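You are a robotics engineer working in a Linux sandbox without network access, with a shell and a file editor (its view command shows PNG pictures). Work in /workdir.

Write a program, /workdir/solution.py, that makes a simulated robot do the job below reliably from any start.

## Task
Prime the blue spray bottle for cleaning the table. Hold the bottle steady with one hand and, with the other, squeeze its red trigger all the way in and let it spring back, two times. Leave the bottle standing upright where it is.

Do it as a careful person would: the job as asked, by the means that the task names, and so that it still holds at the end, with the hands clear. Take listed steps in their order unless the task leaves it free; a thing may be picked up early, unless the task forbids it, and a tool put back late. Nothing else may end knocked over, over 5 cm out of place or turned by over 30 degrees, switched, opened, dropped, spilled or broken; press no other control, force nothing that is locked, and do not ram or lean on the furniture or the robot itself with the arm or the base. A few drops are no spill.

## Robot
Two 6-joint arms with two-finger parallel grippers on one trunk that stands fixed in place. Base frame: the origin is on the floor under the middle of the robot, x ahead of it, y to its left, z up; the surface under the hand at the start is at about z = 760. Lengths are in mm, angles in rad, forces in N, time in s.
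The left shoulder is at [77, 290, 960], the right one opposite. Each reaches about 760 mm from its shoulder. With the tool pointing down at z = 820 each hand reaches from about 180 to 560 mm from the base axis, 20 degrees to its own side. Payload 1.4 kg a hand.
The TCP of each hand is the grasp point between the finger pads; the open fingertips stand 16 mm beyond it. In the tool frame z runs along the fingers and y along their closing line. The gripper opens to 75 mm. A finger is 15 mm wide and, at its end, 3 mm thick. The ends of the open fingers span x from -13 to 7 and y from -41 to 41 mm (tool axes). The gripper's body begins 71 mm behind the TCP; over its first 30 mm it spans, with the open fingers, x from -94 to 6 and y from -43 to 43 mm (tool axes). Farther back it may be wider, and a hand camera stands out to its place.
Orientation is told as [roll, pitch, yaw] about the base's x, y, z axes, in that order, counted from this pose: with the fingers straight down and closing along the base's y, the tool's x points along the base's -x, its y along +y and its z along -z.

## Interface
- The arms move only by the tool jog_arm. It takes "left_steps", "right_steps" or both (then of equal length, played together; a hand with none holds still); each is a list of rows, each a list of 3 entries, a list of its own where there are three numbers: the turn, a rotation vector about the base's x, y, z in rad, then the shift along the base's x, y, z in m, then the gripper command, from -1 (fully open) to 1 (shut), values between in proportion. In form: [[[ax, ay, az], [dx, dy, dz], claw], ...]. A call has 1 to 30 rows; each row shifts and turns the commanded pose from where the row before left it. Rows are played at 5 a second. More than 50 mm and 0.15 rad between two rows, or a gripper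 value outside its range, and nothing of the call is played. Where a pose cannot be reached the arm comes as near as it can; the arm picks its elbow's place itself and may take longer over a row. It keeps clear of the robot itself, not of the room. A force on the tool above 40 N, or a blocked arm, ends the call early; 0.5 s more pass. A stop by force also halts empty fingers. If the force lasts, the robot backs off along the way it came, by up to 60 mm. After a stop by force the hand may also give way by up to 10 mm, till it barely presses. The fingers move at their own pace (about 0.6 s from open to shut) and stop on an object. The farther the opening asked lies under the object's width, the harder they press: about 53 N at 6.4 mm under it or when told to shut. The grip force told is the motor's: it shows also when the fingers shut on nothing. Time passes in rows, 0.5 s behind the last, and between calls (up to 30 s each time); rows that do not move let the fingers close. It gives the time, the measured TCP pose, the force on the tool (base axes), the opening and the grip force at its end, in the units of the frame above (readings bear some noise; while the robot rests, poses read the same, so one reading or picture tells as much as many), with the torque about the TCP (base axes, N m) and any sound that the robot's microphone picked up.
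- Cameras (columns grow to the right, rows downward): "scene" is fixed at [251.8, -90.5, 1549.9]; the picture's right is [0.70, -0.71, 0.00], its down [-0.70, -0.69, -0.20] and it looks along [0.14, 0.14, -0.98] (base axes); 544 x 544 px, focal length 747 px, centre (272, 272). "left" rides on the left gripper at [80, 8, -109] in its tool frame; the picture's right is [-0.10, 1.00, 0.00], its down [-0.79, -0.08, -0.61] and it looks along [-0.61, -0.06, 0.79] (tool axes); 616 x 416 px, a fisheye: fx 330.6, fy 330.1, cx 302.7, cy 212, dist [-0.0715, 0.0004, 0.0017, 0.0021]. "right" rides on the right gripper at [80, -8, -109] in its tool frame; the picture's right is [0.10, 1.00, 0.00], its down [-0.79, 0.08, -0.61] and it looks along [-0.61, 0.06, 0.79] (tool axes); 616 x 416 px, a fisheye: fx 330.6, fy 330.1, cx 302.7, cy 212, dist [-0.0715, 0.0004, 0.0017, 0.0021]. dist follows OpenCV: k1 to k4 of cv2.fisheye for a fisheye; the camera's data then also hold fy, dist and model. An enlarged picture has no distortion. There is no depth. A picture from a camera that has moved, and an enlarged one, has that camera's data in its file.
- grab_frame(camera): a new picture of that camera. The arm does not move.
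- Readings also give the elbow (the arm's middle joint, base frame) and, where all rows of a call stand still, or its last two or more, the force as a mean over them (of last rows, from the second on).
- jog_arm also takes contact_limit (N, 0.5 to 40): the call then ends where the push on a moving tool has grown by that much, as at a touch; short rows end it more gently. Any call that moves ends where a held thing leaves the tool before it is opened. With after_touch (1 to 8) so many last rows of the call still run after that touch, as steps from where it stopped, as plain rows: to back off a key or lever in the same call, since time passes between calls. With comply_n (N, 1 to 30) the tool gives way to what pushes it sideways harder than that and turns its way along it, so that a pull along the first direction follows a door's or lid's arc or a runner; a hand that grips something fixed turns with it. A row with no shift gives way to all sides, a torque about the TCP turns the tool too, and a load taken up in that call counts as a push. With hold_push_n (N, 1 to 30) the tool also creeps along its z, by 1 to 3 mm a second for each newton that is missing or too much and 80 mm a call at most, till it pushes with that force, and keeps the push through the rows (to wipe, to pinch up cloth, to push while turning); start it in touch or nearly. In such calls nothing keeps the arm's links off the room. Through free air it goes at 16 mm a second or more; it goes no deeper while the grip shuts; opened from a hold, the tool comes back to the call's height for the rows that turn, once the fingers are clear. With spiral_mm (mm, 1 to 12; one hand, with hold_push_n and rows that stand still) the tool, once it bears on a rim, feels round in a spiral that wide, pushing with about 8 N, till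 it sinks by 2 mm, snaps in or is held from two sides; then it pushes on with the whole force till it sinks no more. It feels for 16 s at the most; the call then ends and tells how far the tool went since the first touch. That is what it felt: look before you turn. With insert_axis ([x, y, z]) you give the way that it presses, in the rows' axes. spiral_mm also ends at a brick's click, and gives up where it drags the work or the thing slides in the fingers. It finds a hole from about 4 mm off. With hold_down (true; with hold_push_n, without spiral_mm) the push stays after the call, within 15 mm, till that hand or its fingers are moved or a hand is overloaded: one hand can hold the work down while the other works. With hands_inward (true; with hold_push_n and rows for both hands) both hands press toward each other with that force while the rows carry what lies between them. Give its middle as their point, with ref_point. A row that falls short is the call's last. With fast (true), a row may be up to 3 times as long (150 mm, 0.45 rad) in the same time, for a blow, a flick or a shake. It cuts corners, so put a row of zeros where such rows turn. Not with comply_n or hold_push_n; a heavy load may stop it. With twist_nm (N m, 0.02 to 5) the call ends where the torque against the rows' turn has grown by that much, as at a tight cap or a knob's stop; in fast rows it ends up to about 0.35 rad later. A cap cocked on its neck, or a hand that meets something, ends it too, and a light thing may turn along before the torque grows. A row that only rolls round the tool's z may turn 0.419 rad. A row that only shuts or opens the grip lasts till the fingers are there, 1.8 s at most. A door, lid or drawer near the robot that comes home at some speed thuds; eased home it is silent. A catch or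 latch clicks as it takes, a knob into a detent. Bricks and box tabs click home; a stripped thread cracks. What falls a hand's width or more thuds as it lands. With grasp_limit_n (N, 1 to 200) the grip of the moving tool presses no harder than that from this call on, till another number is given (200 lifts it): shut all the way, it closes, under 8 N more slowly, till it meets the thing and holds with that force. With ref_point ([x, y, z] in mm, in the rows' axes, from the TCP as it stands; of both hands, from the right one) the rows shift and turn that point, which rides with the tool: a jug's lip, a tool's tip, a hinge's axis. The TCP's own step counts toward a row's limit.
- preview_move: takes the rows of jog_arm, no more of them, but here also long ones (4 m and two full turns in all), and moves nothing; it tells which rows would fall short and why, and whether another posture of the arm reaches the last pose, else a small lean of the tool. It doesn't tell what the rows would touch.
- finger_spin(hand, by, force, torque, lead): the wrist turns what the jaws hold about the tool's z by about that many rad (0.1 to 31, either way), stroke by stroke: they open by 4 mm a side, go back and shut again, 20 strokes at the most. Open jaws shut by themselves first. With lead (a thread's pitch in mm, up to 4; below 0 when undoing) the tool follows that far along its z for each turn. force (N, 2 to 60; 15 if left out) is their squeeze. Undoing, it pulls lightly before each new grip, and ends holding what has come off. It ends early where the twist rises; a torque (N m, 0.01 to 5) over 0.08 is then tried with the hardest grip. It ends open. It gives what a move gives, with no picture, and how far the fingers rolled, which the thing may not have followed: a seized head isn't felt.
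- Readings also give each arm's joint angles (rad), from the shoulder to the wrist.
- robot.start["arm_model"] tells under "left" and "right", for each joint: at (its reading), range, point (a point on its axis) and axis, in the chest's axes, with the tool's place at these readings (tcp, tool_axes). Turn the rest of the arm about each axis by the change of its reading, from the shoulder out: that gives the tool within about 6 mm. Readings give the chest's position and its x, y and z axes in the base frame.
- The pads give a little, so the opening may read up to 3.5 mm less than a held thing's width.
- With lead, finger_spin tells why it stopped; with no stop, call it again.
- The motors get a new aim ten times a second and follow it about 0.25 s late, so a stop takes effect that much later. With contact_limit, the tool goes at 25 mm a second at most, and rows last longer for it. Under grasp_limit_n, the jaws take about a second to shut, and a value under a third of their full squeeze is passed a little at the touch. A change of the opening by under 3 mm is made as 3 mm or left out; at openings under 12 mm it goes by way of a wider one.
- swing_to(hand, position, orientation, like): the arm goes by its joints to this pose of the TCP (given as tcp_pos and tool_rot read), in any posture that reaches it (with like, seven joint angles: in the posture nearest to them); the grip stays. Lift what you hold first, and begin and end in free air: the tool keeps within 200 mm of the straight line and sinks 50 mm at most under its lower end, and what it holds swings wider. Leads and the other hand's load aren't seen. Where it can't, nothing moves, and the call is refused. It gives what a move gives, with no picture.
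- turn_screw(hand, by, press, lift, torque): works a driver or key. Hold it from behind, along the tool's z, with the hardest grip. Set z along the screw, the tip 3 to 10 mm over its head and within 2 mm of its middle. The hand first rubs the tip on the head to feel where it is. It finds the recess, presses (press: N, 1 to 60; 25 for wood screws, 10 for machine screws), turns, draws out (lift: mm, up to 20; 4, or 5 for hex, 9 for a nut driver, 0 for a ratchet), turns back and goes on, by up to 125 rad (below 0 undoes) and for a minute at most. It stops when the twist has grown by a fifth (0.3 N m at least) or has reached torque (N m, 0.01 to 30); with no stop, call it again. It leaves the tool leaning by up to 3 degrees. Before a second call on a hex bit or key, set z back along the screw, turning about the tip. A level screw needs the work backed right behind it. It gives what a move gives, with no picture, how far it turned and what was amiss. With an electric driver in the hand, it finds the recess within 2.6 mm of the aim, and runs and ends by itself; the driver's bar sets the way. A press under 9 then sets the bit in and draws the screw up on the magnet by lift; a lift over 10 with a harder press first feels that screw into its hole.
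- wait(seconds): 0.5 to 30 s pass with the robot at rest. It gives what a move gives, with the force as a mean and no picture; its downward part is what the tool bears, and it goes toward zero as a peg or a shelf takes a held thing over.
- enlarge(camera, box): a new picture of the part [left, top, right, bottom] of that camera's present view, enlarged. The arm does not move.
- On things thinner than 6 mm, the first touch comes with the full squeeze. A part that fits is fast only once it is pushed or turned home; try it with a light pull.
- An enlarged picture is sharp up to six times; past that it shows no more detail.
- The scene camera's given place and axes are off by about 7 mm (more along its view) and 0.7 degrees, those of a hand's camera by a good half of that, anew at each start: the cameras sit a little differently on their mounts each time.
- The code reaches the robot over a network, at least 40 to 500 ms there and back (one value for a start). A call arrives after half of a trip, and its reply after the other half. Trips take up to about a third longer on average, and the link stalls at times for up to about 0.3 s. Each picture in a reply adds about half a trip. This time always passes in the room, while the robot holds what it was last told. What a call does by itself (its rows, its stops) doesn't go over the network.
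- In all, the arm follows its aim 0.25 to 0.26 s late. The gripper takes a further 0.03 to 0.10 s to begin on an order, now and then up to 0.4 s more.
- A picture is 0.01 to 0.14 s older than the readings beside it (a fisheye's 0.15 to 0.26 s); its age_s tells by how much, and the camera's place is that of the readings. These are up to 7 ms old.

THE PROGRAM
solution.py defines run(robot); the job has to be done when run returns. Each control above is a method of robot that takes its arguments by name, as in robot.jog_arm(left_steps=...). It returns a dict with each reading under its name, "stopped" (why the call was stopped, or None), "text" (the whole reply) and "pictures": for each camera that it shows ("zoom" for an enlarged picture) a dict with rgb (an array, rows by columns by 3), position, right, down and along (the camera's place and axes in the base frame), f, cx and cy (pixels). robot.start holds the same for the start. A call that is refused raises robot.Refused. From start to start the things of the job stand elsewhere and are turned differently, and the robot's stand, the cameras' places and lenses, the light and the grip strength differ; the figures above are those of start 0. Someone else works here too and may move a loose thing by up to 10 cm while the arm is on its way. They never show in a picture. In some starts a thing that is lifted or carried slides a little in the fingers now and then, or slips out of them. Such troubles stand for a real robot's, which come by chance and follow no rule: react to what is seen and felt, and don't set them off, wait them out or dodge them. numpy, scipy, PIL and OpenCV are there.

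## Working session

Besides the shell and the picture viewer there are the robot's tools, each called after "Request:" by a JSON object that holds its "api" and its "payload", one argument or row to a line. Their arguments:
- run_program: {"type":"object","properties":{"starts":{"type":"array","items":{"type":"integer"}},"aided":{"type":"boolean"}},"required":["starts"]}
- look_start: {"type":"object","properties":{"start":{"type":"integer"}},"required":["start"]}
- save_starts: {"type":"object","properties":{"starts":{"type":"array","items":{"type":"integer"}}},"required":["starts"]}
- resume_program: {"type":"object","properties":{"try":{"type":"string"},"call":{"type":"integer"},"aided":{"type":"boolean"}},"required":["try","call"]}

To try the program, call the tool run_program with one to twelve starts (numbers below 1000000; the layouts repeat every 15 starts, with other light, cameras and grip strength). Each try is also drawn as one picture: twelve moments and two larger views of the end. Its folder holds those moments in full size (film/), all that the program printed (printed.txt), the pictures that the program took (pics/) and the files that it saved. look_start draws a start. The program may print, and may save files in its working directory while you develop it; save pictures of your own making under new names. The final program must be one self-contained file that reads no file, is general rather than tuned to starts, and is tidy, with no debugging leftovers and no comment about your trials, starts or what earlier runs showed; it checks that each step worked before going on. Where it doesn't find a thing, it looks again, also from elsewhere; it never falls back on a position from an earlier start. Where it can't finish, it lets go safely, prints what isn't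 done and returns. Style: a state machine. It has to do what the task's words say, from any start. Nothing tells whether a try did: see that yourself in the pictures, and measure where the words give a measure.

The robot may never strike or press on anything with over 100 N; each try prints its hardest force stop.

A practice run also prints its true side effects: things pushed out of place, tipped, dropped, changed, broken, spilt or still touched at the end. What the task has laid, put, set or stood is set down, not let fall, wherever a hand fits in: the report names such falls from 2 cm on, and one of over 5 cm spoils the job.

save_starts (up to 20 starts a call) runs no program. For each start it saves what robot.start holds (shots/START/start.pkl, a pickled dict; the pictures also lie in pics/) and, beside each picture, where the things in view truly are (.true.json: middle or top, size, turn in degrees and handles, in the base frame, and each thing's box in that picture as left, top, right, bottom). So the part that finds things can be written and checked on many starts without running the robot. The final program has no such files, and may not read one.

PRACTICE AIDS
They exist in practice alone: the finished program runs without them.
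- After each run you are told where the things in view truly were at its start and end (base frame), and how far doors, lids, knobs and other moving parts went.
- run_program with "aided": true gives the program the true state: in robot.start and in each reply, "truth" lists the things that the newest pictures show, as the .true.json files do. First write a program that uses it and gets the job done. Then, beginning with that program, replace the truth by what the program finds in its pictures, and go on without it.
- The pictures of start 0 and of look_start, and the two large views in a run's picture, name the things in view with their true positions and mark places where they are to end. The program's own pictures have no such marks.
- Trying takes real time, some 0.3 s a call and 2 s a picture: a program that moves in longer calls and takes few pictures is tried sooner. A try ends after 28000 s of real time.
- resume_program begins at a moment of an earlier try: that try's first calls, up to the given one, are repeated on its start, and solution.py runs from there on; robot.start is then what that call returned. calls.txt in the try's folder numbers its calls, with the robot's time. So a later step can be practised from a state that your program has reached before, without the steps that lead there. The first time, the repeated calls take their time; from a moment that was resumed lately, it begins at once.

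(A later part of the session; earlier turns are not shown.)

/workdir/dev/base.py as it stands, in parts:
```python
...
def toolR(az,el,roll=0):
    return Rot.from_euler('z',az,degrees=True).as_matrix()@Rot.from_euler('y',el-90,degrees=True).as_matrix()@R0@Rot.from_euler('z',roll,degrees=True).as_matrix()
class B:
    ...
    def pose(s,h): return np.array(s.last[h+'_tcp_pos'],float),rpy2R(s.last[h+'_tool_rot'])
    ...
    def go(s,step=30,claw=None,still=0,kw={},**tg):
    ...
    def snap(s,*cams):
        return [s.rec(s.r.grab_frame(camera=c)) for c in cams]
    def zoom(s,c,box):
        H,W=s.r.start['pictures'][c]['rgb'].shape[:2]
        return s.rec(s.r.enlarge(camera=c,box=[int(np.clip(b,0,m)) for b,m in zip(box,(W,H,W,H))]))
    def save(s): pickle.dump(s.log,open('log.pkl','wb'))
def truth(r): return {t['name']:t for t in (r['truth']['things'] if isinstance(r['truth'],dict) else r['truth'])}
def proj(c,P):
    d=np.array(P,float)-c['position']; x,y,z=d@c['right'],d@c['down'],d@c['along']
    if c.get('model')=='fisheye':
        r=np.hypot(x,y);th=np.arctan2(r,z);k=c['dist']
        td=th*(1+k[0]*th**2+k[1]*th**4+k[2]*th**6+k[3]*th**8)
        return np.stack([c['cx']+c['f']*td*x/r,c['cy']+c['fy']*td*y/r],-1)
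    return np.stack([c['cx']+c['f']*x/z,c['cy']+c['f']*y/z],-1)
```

View /workdir/m0.png

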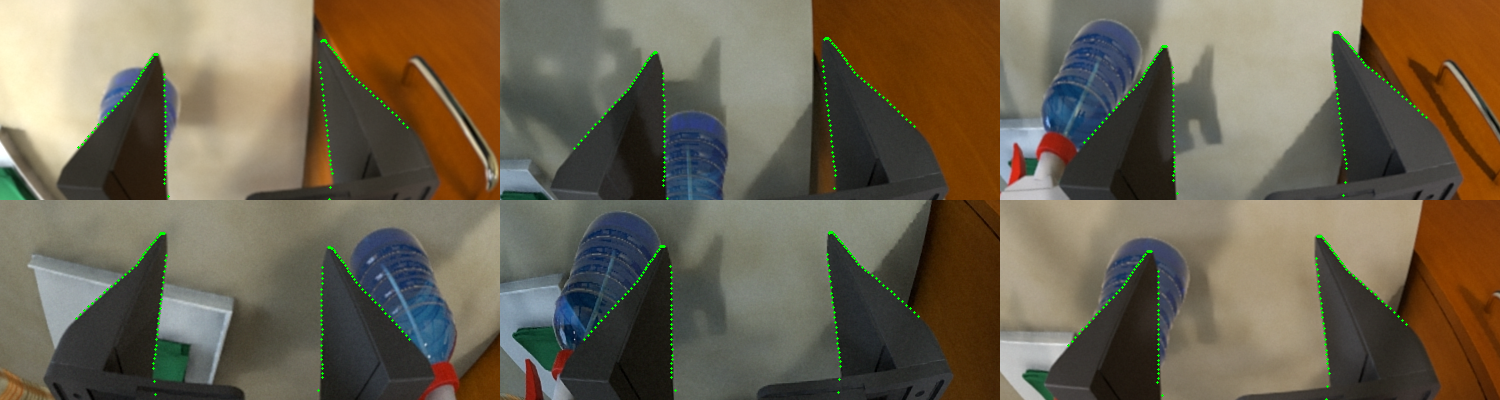

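```bash
cd /workdir; cat dev/base.py > solution.py; cat >> solution.py <<'EOF'
def run(robot):
    b=B(robot); T=truth(robot.start); c=np.array(T['spray bottle']['centre']); c[2]=0
    def look(h):
        p,R=b.pose(h)
        if h!='scene': 
            r=b.snap(h)[0]; u=proj(r['pictures'][h],c+[0,-15,955]); w=330*75/np.linalg.norm(r['pictures'][h]['position']-c-[0,0,955])
            b.zoom(h,[u[0]-w,u[1]-w,u[0]+w,u[1]+w])
    def scene():
        u=proj(robot.start['pictures']['scene'],c+[0,-15,955]); b.zoom('scene',[u[0]-90,u[1]-90,u[0]+90,u[1]+90])
    scene()
    az=np.clip(np.degrees(np.arctan2(c[1]-290,c[0]-77)),-35,-10)
    RL=toolR(az,10); RR=toolR(90,8)
    pl=lambda d,z:c+[0,0,z]-d*np.r_[RL[:2,2],0]
    pr=lambda d,z:c+[0,-d,z]
    r=robot.preview_move(left_steps=[[[0,-1.4,0],[0,0,0],-1]],right_steps=[[[0,0,0],[0.5,0,0],-1]]); print(r)
    b.go(left=(pl(170,960),toolR(az,45)),right=(pr(200,980)-[60,0,0],toolR(45,45)),step=25)
    b.go(left=(pl(130,910),RL),right=(pr(170,935),RR),claw={'right':1},still=2)
    look('left');look('right');scene()
    b.go(left=(pl(75,905),RL),right=(pr(100,935),RR),still=2)
    look('left');look('right');scene()
    for i in range(4):
        b.go(right=(pr(100-2*i,935),RR),left=(pl(75,905+2*i),RL),still=2)
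    b.go(left=(pl(100,905),RL),right=(pr(110,960)-[60,0,0],toolR(60,8)),still=2)
    look('right')
    b.save()
EOF
```

```text
(no output)
```

Request:
{"api": "run_program", "payload": {
  "starts": [2,4,10],
  "aided": true
}}

```text
start 2: the program ran to its end; ended at 21 s after 22 calls; force stops 0; side effects: none; picture: runs/006_start2/film.png
truly, at the start (base frame, mm): spray bottle middle [538.0, 0.0, 848.0], turned 90.0 degrees; trigger middle [538.0, -40.0, 951.0], turned to -0.0 degrees (shut 0.0, open 22.0); spray head middle [538.0, 2.0, 885.0], turned 90.0 degrees; nozzle middle [538.0, -47.0, 990.0], turned to 0.0 degrees (shut 0.0, open 90.0); microfibre cloth middle [628.0, -251.0, 775.0], its own corners [[572.0, -188.0, 768.0], [569.0, -197.0, 774.0], [561.0, -199.0, 780.0], [577.0, -187.0, 785.0]], 28% lying open; tall wardrobe door middle [402.0, 556.0, 1021.0], turned to 0.0 degrees (shut 0.0, open 100.0)
truly, at the end (base frame, mm): spray bottle middle [538.0, 0.0, 848.0], turned 90.0 degrees; trigger middle [538.0, -40.0, 951.0], turned to -0.0 degrees (shut 0.0, open 22.0); nozzle middle [538.0, -47.0, 990.0], turned to 0.0 degrees (shut 0.0, open 90.0); spray head middle [538.0, 2.0, 885.0], turned 90.0 degrees; microfibre cloth middle [628.0, -251.0, 775.0], its own corners [[572.0, -188.0, 768.0], [569.0, -197.0, 774.0], [561.0, -199.0, 780.0], [577.0, -187.0, 785.0]], 28% lying open; tray middle [663.0, -285.0, 772.0], turned -90.0 degrees; flower bunch middle [861.0, 31.0, 899.0], turned -90.0 degrees; vase middle [864.0, 29.0, 823.0], turned -90.0 degrees
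truly, parts that move: trigger turns from 0 (shut) to 22 (open) degrees: -0 at the start, -0 to -0 on the way, -0 at the end; nozzle turns from 0 (shut) to 90 (open) degrees: 0 at the start, 0 to 0 on the way, 0 at the end; tall wardrobe door turns from 0 (shut) to 100 (open) degrees: 0 at the start, 0 to 0 on the way, 0 at the end
': 'turns', 'axis': [0.0, 1.0, 0.0], 'pivot': [538.0, -48.0, 990.0], 'now': 0.0, 'shut_open': [0.0, 90.0]}, {'name': 'microfibre cloth', 'centre': [628.0, -251.0, 775.0], 'corners': [[683.0, -312.0, 768.0], [685.0, -190.0, 777.0], [572.0, -188.0, 768.0], [570.0, -315.0, 785.0]], 'top_z': 791.0, 'own_corners': [[572.0, -188.0, 768.0], [569.0, -197.0, 774.0], [561.0, -199.0, 780.0], [577.0, -187.0, 785.0]], 'lies_open': 0.28}, {'name': 'tall wardrobe door', 'centre': [402.0, 556.0, 1021.0], 'handles': [[363.0, 360.0, 925.0]], 'moves': 'turns', 'axis': [0.0, 0.0, -1.0], 'pivot': [391.0, 795.0, 0.0], 'now': 0.0, 'shut_open': [0.0, 100.0]}], 'pictures': {}}
2 left cmd [396.29  89.15 960.  ] err [-0.59 -0.85 -1.9 ] [0.45 0.42 0.31] F [2.5, -4.0, 1.0] gap 75.1 0.0 None []
2 right cmd [ 478. -200.  980.] err [-0.6  1.4  4.1] [-0.3  -0.27 -0.31] F [-4.2, 0.8, -0.9] gap 75.1 0.0 None []
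3 left cmd [429.63  68.17 910.  ] err [ 0.97 -1.27  2.8 ] [-0.04 -0.44  0.07] F [-1.3, -0.8, 2.5] gap 75.1 0.1 None []
3 right cmd [ 538. -170.  935.] err [-0.7  1.5  3.9] [-0.81 -0.32 -0.42] F [0.2, -0.7, 1.5] gap 0.0 37.2 None []
9 left cmd [475.48  39.33 905.  ] err [-1.18  1.07  3.2 ] [-0.23 -0.72  0.07] F [-2.7, 1.1, 0.6] gap 75.1 0.1 None []
9 right cmd [ 538. -100.  935.] err [ 1.2 -1.5 -4.4] [0.11 0.13 0.23] F [4.6, -1.5, -1.1] gap 0.0 36.8 None []
15 right cmd [ 538. -100.  935.] err [ 0.8 -1.4 -4.7] [0.11 0.24 0.22] F [5.5, -1.9, 0.2] gap 0.0 37.0 None []
15 left cmd [475.48  39.33 905.  ] err [-1.08  0.97  3.3 ] [-0.24 -0.71 -0.04] F [-3.8, 1.4, 1.1] gap 75.1 0.1 None []
16 right cmd [538. -98. 935.] err [-0.2 -2.6 -5.7] [0.24 0.54 0.09] F [5.2, -2.3, -0.2] gap 0.0 36.9 None []
16 left cmd [475.48  39.33 907.  ] err [-0.98  1.07  0.1 ] [-0.02 -0.38  0.01] F [-2.8, 1.6, 0.7] gap 75.1 0.1 None []
17 right cmd [538. -96. 935.] err [-0.1 -2.2 -5.9] [0.24 0.61 0.2 ] F [5.5, -1.8, -1.0] gap 0.0 37.1 None []
17 left cmd [475.48  39.33 909.  ] err [-1.38  1.57 -3.1 ] [ 0.18 -0.03 -0.1 ] F [-1.0, 0.3, -1.7] gap 75.1 0.1 None []
18 right cmd [538. -94. 935.] err [ 0.3 -3.1 -5. ] [0.3  0.61 0.2 ] F [5.0, -2.2, -0.9] gap 0.0 37.5 None []
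18 left cmd [475.48  39.33 911.  ] err [-1.18  1.27 -6.1 ] [0.32 0.16 0.07] F [-1.2, -0.2, -2.6] gap 75.1 0.2 None []
19 left cmd [454.64  52.44 905.  ] err [ 0.26 -0.14 -5.6 ] [ 0.57  0.6  -0.1 ] F [1.7, -1.1, -2.1] gap 75.1 0.0 None []
19 right cmd [ 478. -110.  960.] err [ 1.6 -2.3 -2.3] [-0.14  0.56  0.3 ] F [3.9, -0.7, -0.5] gap 0.0 36.9 None []

start 4: the program ran to its end; ended at 17 s after 22 calls; force stops 0; side effects: none; picture: runs/006_start4/film.png
truly, at the start (base frame, mm): spray bottle middle [500.0, 178.0, 848.0], turned 90.0 degrees; trigger middle [500.0, 138.0, 951.0], turned to -0.0 degrees (shut 0.0, open 22.0); spray head middle [500.0, 180.0, 885.0], turned 90.0 degrees; nozzle middle [500.0, 131.0, 990.0], turned to 0.0 degrees (shut 0.0, open 90.0); tall wardrobe door middle [452.0, 556.0, 1021.0], turned to 0.0 degrees (shut 0.0, open 100.0)
truly, at the end (base frame, mm): spray bottle middle [500.0, 178.0, 848.0], turned 90.0 degrees; trigger middle [500.0, 138.0, 951.0], turned to -0.0 degrees (shut 0.0, open 22.0); nozzle middle [500.0, 131.0, 990.0], turned to 0.0 degrees (shut 0.0, open 90.0); spray head middle [500.0, 180.0, 885.0], turned 90.0 degrees; tall wardrobe door middle [452.0, 556.0, 1021.0], turned to 0.0 degrees (shut 0.0, open 100.0); microfibre cloth middle [678.0, -251.0, 775.0], its own corners [[622.0, -188.0, 768.0], [619.0, -197.0, 774.0], [611.0, -199.0, 780.0], [627.0, -187.0, 785.0]], 28% lying open
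truly, parts that move: trigger turns from 0 (shut) to 22 (open) degrees: -0 at the start, -0 to -0 on the way, -0 at the end; nozzle turns from 0 (shut) to 90 (open) degrees: 0 at the start, 0 to 0 on the way, 0 at the end; tall wardrobe door turns from 0 (shut) to 100 (open) degrees: 0 at the start, 0 to 0 on the way, 0 at the end
, 0.0], 'pivot': [500.0, 146.0, 977.0], 'now': -0.0, 'shut_open': [0.0, 22.0]}, {'name': 'spray head', 'centre': [500.0, 180.0, 885.0], 'size': [81.0, 36.0, 232.0], 'yaw': 90.0, 'tilt': 0, 'foot_top_z': [769.0, 1001.0]}, {'name': 'nozzle', 'centre': [500.0, 131.0, 990.0], 'handles': [[500.0, 129.0, 990.0]], 'moves': 'turns', 'axis': [0.0, 1.0, 0.0], 'pivot': [500.0, 130.0, 990.0], 'now': 0.0, 'shut_open': [0.0, 90.0]}, {'name': 'tall wardrobe door', 'centre': [452.0, 556.0, 1021.0], 'handles': [[413.0, 360.0, 925.0]], 'moves': 'turns', 'axis': [0.0, 0.0, -1.0], 'pivot': [441.0, 795.0, 0.0], 'now': 0.0, 'shut_open': [0.0, 100.0]}], 'pictures': {}}
2 left cmd [338.16 220.85 960.  ] err [ 0.04  1.25 -0.2 ] [-0.3   0.28  0.14] F [3.3, -0.5, 3.2] gap 74.9 0.2 None []
2 right cmd [440. -22. 980.] err [-0.2  1.3 -0.4] [-0.48  0.36 -0.28] F [5.6, 4.4, 1.6] gap 74.9 0.1 None []
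3 left cmd [376.24 210.77 910.  ] err [ 1.66 -1.37  0.7 ] [-0.16  0.06  0.18] F [-0.3, -0.2, 3.0] gap 74.9 0.1 None []
3 right cmd [500.   8. 935.] err [-0.1  0.9  4.3] [-0.11 -0.51 -0.3 ] F [-2.1, -0.3, 0.7] gap 0.0 32.2 None []
9 left cmd [428.6  196.91 905.  ] err [-3.3   0.89 -3.8 ] [-0.01  0.9   0.3 ] F [-4.1, 1.0, 2.4] gap 74.9 0.1 None []
9 right cmd [500.  78. 935.] err [ 0.  -2.8  2.4] [-0.01 -0.17  0.14] F [-4.4, -2.4, 1.4] gap 0.0 32.6 None []
15 right cmd [500.  78. 935.] err [ 0.  -2.7  2.5] [-0.01 -0.18  0.08] F [-5.0, -2.1, 1.8] gap 0.0 32.5 None []
15 left cmd [428.6  196.91 905.  ] err [-3.1   0.89 -3.7 ] [-0.01  0.9   0.3 ] F [-3.7, 0.4, 2.4] gap 74.9 0.0 None []
16 right cmd [500.  80. 935.] err [ 0.5 -4.1  2.2] [-0.01 -0.21 -0.09] F [-2.9, -1.8, 1.5] gap 0.0 32.8 None []
16 left cmd [428.6  196.91 907.  ] err [-2.1   0.59 -5.2 ] [-0.04  0.85  0.19] F [-1.1, -1.6, -4.2] gap 74.9 0.1 None []
17 right cmd [500.  82. 935.] err [ 1.  -3.3  3.1] [ 0.11 -0.35 -0.08] F [-3.9, -2.9, 1.2] gap 0.0 32.5 None []
17 left cmd [428.6  196.91 909.  ] err [-1.6   0.09 -3.  ] [-0.16  0.47  0.19] F [-0.3, 0.0, -3.9] gap 74.9 0.0 None []
18 right cmd [500.  84. 935.] err [-0.4 -3.3  2.9] [-0.01 -0.26  0.03] F [-3.9, -2.8, 0.9] gap 0.0 32.3 None []
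18 left cmd [428.6  196.91 911.  ] err [-1.7   0.59 -2.7 ] [-0.16  0.47  0.19] F [-1.5, -0.3, -3.4] gap 74.9 0.1 None []
19 left cmd [404.8  203.21 905.  ] err [ 0.6  -0.21 -2.9 ] [-0.17  0.41  0.07] F [0.5, 0.5, -0.2] gap 74.9 0.2 None []
19 right cmd [440.  68. 960.] err [ 1.8 -0.1 -6.1] [-0.7   0.74  0.37] F [2.6, 1.5, -3.5] gap 0.0 32.9 None []

start 10: the program ran to its end; ended at 19 s after 22 calls; force stops 0; side effects: none; picture: runs/006_start10/film.png
truly, at the start (base frame, mm): spray bottle middle [347.0, -50.0, 848.0], turned 90.0 degrees; trigger middle [347.0, -90.0, 951.0], turned to -0.0 degrees (shut 0.0, open 22.0); nozzle middle [347.0, -97.0, 990.0], turned to 0.0 degrees (shut 0.0, open 90.0); spray head middle [347.0, -48.0, 885.0], turned 90.0 degrees
truly, at the end (base frame, mm): spray bottle middle [347.0, -50.0, 848.0], turned 90.0 degrees; trigger middle [347.0, -90.0, 951.0], turned to -0.0 degrees (shut 0.0, open 22.0); nozzle middle [347.0, -97.0, 990.0], turned to 0.0 degrees (shut 0.0, open 90.0); spray head middle [347.0, -48.0, 885.0], turned 90.0 degrees
truly, parts that move: trigger turns from 0 (shut) to 22 (open) degrees: -0 at the start, -0 to -0 on the way, -0 at the end; nozzle turns from 0 (shut) to 90 (open) degrees: 0 at the start, 0 to 0 on the way, 0 at the end
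, 'yaw': 90.0, 'tilt': 0, 'foot_top_z': [760.0, 936.0]}, {'name': 'trigger', 'centre': [347.0, -90.0, 951.0], 'handles': [[347.0, -97.0, 943.0]], 'moves': 'turns', 'axis': [1.0, 0.0, 0.0], 'pivot': [347.0, -82.0, 977.0], 'now': -0.0, 'shut_open': [0.0, 22.0]}, {'name': 'nozzle', 'centre': [347.0, -97.0, 990.0], 'handles': [[347.0, -99.0, 990.0]], 'moves': 'turns', 'axis': [0.0, 1.0, 0.0], 'pivot': [347.0, -98.0, 990.0], 'now': 0.0, 'shut_open': [0.0, 90.0]}, {'name': 'spray head', 'centre': [347.0, -48.0, 885.0], 'size': [81.0, 36.0, 232.0], 'yaw': 90.0, 'tilt': 0, 'foot_top_z': [769.0, 1001.0]}], 'pictures': {}}
2 left cmd [209.86  46.03 960.  ] err [-1.16 -0.23 -0.9 ] [0.27 0.68 0.35] F [2.8, -2.5, 1.8] gap 74.9 0.0 None []
2 right cmd [ 287. -250.  980.] err [1.5 0.5 2. ] [-0.42  0.02 -0.48] F [3.4, 1.1, 3.5] gap 74.9 0.0 None []
3 left cmd [242.13  23.43 910.  ] err [-6.23  3.97 12.3 ] [3.81 6.36 0.15] F [0.0, 0.4, 2.3] gap 74.9 0.1 None []
3 right cmd [ 347. -220.  935.] err [-13.   -5.    7.5] [-7.12  2.52 -7.91] F [-2.6, 4.1, -0.6] gap 0.0 41.1 None []
9 left cmd [286.5   -7.64 905.  ] err [-50.5   35.14  17.1 ] [3.84 6.34 0.15] F [0.2, 0.3, 2.2] gap 74.9 0.1 None []
9 right cmd [ 347. -150.  935.] err [-10.  -55.4   4.8] [-7.39  2.6  -8.03] F [3.7, -4.8, -0.4] gap 0.0 41.4 None []
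15 right cmd [ 347. -150.  935.] err [-10.1 -55.3   4.8] [-7.39  2.63 -7.92] F [1.7, -3.2, -0.5] gap 0.0 40.7 None []
15 left cmd [286.5   -7.64 905.  ] err [-50.5   35.24  17.  ] [3.9  6.44 0.15] F [-1.2, 0.9, 1.9] gap 74.9 0.1 None []
16 right cmd [ 347. -148.  935.] err [-10.7 -55.4   4.3] [-7.34  2.87 -7.93] F [1.8, -2.7, -1.0] gap 0.0 41.3 None []
16 left cmd [286.5   -7.64 907.  ] err [-50.5   35.54  14.3 ] [4.07 6.4  0.14] F [0.6, -0.2, -1.2] gap 74.9 0.1 None []
17 right cmd [ 347. -146.  935.] err [-11.6 -54.8   4.2] [-7.34  2.85 -8.05] F [1.3, -3.9, -1.3] gap 0.0 41.5 None []
17 left cmd [286.5   -7.64 909.  ] err [-50.6   36.94  11.8 ] [4.48 6.54 0.17] F [0.6, 0.3, -1.7] gap 74.9 0.0 None []
18 right cmd [ 347. -144.  935.] err [-11.4 -54.    5.5] [-7.47  2.8  -8.04] F [2.5, -2.6, -1.0] gap 0.0 41.4 None []
18 left cmd [286.5   -7.64 911.  ] err [-50.9   36.64  10.9 ] [4.57 6.54 0.11] F [0.6, -0.2, -2.5] gap 74.9 0.0 None []
19 left cmd [266.33   6.49 905.  ] err [-49.13  32.21  18.8 ] [ 4.18  6.11 -0.11] F [2.3, -2.4, -1.1] gap 74.9 0.1 None []
19 right cmd [ 287. -160.  960.] err [ -9.9 -50.5  12.3] [-4.32  4.11 -7.41] F [2.0, -0.6, 1.5] gap 0.0 41.5 None []
```

```bash
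cd /workdir/dev; python3 - <<'EOF'
import pickle
L=pickle.load(open('../runs/006_start10/log.pkl','rb'))
for i in (2,8):
    print(L[i]['text']);print({k:v for k,v in L[i].items() if k not in('text','truth') and not k.startswith(('left_','right_'))});print()
EOF
head -c 900 ../runs/006_start10/printed.txt; cd ../runs; python3 -c "
import pickle,numpy as np,cv2
rows=[]
for s in (2,4):
    L=pickle.load(open(f'006_start{s}/log.pkl','rb'))
    z=[cv2.resize(r['pictures']['zoom']['rgb'],(400,400),interpolation=cv2.INTER_AREA) for r in L if 'zoom' in r['pictures']]
    rows+=[np.hstack(z[:4]),np.hstack(z[4:8])]
cv2.imwrite('../m0.png',np.vstack(rows)[...,::-1])"
```

```text
time: 3.3
left_tcp_pos: [208.7, 45.8, 959.1]
left_tool_rot: [-0.004, -0.773, -0.602]
left_wrist_force: [2.8, -2.5, 1.8]
left_ft_torque: [0.03, 0.09, -0.04]
left_finger_gap: 74.9
left_grasp_force: 0.0
left_joint angles: [1.204, -0.367, 0.0, 2.337, 0.492, 1.976, 0.456]
left_elbow: [33.2, 369.9, 1206.0]
right_tcp_pos: [288.5, -249.5, 982.0]
right_tool_rot: [-0.007, -0.78, 0.782]
right_wrist_force: [3.4, 1.1, 3.5]
right_ft_torque: [-0.07, 0.1, -0.11]
right_finger_gap: 74.9
right_grasp_force: 0.0
right_joint angles: [-0.054, -0.586, 0.0, 2.347, 0.791, 1.028, -0.663]
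right_elbow: [-66.1, -293.1, 1179.9]
left joints allow a turn about the tool's z of: [2.618, -1.571]
right joints allow a turn about the tool's z of: [3.142, -1.396]
chest position: [0.1, -0.1, 960.2]
chest axes: [[1.0, 0.0, 0.0], [0.0, 1.0, 0.0], [0.0, 0.0, 1.0]]
{'stopped': None, 'time': 3.3, "left joints allow a turn about the tool's z of": [2.618, -1.571], "right joints allow a turn about the tool's z of": [3.142, -1.396], 'chest position': [0.1, -0.1, 960.2], 'chest axes': [[1.0, 0.0, 0.0], [0.0, 1.0, 0.0], [0.0, 0.0, 1.0]], 'pictures': {}}

3.02 times; it has an f, cx and cy of its own
{'stopped': None, '3.02 times; it has an f, cx and cy of its own': '', 'pictures': {'zoom': {'position': array([ 137.4,  -48.5, 1553.8]), 'right': array([ 0.0569, -0.9984,  0.    ]), 'down': array([-0.9831, -0.056 , -0.174 ]), 'along': array([ 0.1737,  0.0099, -0.9847]), 'f': 2258.5, 'cx': 172.3, 'cy': 637.7, 'age_s': 0.033, 'rgb': array([[[140, 140, 117],
        [156, 153, 132],
        [157, 156, 137],
        ...,
        [131, 139, 121],
        [131, 137, 119],
        [131, 137, 116]],

       [[156, 156, 138],
        [154, 155, 135],
        [151, 154, 135],
        ...,
        [134, 140, 122],
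        [133, 137, 120],
        [129, 134, 117]],

       [[152, 153, 135],
        [151, 152, 132],
        [150, 153, 131],
        ...,
        [133, 137, 122],
        [132, 139, 122],
        [130, 132, 118]],

       ...,

       [[144, 144, 126],
        [149, 150, 131],
        [152, 152, 134],
        ...,
        [153, 152, 127],
        [154, 151, 127],
        [155, 155, 130]],

       [[147, 150, 129],
        [150, 151, 133],
        [151, 149, 134],
        ...,
        [158, 155, 131],
        [153, 151, 124],
        [151, 153, 126]],

       [[148, 152, 133],
        [152, 153, 135],
        [156, 155, 138],
        ...,
        [154, 153, 130],
        [153, 152, 130],
        [152, 152, 131]]], shape=(544, 544, 3), dtype=uint8)}}}

{'stopped': None, 'text': 'right hand would fall short: row 1 (row 1: joint 4 at its end (1 is at the shoulder); short by 397.0 mm and 0.0 rad; no clear posture reaches the last pose from here)', 'right hand would fall short': 'row 1 (row 1: joint 4 at its end (1 is at the shoulder); short by 397.0 mm and 0.0 rad; no clear posture reaches the last pose from here)', 'truth': [{'name': 'spray bottle', 'centre': [347.0, -50.0, 848.0], 'size': [90.0, 88.0, 176.0], 'yaw': 90.0, 'tilt': 0, 'foot_top_z': [760.0, 936.0]}, {'name': 'trigger', 'centre': [347.0, -90.0, 951.0], 'handles': [[347.0, -97.0, 943.0]], 'moves': 'turns', 'axis': [1.0, 0.0, 0.0], 'pivot': [347.0, -82.0, 977.0], 'now': -0.0, 'shut_open': [0.0, 22.0]}, {'name': 'nozzle', 'centre': [347.0, -97.0, 990.0], 'handles': [[347.0, -99.0, 990.0]], 'moves': 'turns', 'axis': [0.0, 1.0, 0.0], 'pivot': [347.0, -98.0, 990.0], 'now': 0.0, '
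```

View /workdir/m0.png

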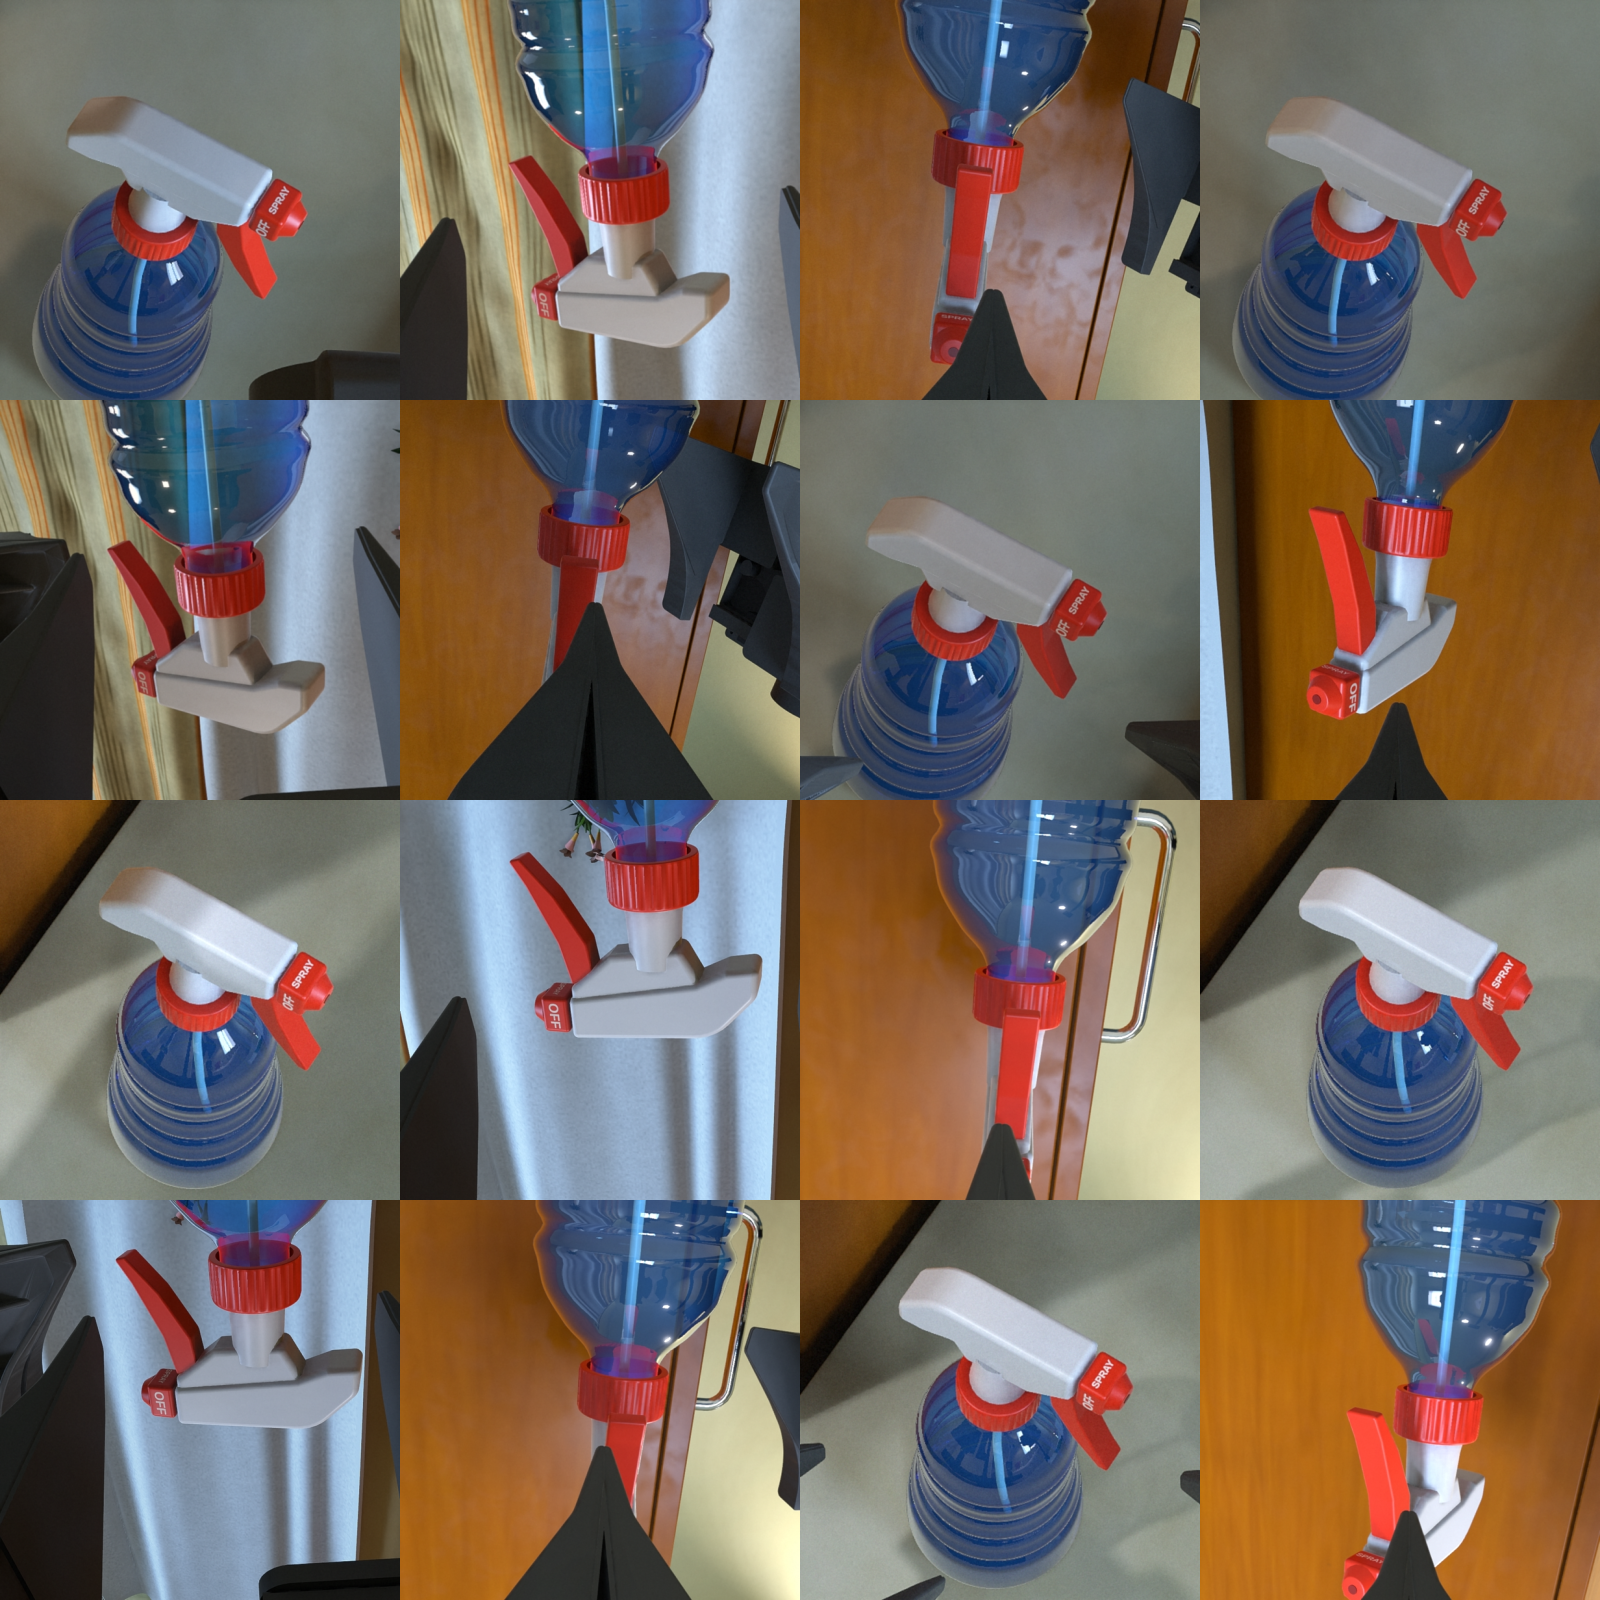

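```bash
cd /workdir/dev; python3 - <<'EOF'
import pickle,re
L=pickle.load(open('../runs/006_start10/log.pkl','rb'))
for i in (3,9,15,19):
    print(i,'\n'.join(l for l in L[i]['text'].split('\n') if not re.match(r'(left_|right_)(w|f|g|t|e)|chest|.*allow',l)));print([k for k in L[i] if not k.startswith(('left_','right_'))]);print()
EOF
cat > redt.py <<'EOF'
import pickle,numpy as np,cv2
rows=[]
for s in (2,4):
    L=pickle.load(open(f'../runs/006_start{s}/log.pkl','rb'))
    z=[]
    for r in L:
        if 'zoom' in r['pictures']:
            a=cv2.GaussianBlur(r['pictures']['zoom']['rgb'].astype(np.float32),(0,0),1.2);R,G,B=a[...,0],a[...,1],a[...,2]
            m=(R-G-np.abs(G-B)*1.0)/(R+20)
            z.append(cv2.resize(cv2.applyColorMap(np.clip(m/.8*255,0,255).astype(np.uint8),cv2.COLORMAP_JET),(300,300),interpolation=cv2.INTER_AREA))
    rows+=[np.hstack([z[k] for k in (0,1,2,4,5,7)])]
cv2.imwrite('../m0.png',np.vstack(rows))
EOF
python3 redt.py
```

```text
3 time: 5.7
left_joint angles: [1.278, -0.297, 0.0, 2.852, -0.606, 2.203, 0.241]
left hand out of reach, approached as far as the arm can: row 8 (row 8: the arm would meet the robot's body; short by 7.0 mm and 0.07 rad)
right_joint angles: [-0.278, 0.232, 0.0, 2.087, 1.311, 0.304, -2.042]
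right hand out of reach, approached as far as the arm can: row 8 (row 8: joint 6 at its end (1 is at the shoulder); short by 5.0 mm and 0.07 rad)
['stopped', 'text', 'time', 'left hand out of reach, approached as far as the arm can', 'right hand out of reach, approached as far as the arm can', "left joints allow a turn about the tool's z of", "right joints allow a turn about the tool's z of", 'chest position', 'chest axes', 'truth', 'pictures']

9 time: 8.5
left_joint angles: [1.278, -0.295, 0.0, 2.852, -0.606, 2.201, 0.241]
left hand out of reach, approached as far as the arm can: row 1 (row 1: the arm would meet the robot's body; short by 16.0 mm and 0.0 rad)
right_joint angles: [-0.201, 0.157, 0.0, 2.159, 1.068, 0.279, -1.784]
['stopped', 'text', 'time', 'left hand out of reach, approached as far as the arm can', "left joints allow a turn about the tool's z of", "right joints allow a turn about the tool's z of", 'chest position', 'chest axes', 'truth', 'pictures']

15 time: 11.7
left_mean force: [0.08, 1.21, 1.91]
left_joint angles: [1.278, -0.295, 0.0, 2.852, -0.606, 2.201, 0.241]
right_mean force: [2.27, -2.87, 0.03]
right_joint angles: [-0.201, 0.159, 0.0, 2.159, 1.068, 0.279, -1.785]
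['stopped', 'text', 'time', "left joints allow a turn about the tool's z of", "right joints allow a turn about the tool's z of", 'chest position', 'chest axes', 'truth', 'pictures']

19 time: 18.0
left_mean force: [2.58, -3.39, -0.96]
left_joint angles: [1.36, -0.398, 0.0, 2.892, -0.52, 2.276, 0.271]
right_mean force: [0.41, -0.39, 1.73]
right_joint angles: [-0.241, -0.873, 0.0, 2.826, 0.173, 0.471, -0.487]
['stopped', 'text', 'time', "left joints allow a turn about the tool's z of", "right joints allow a turn about the tool's z of", 'chest position', 'chest axes', 'truth', 'pictures']
```

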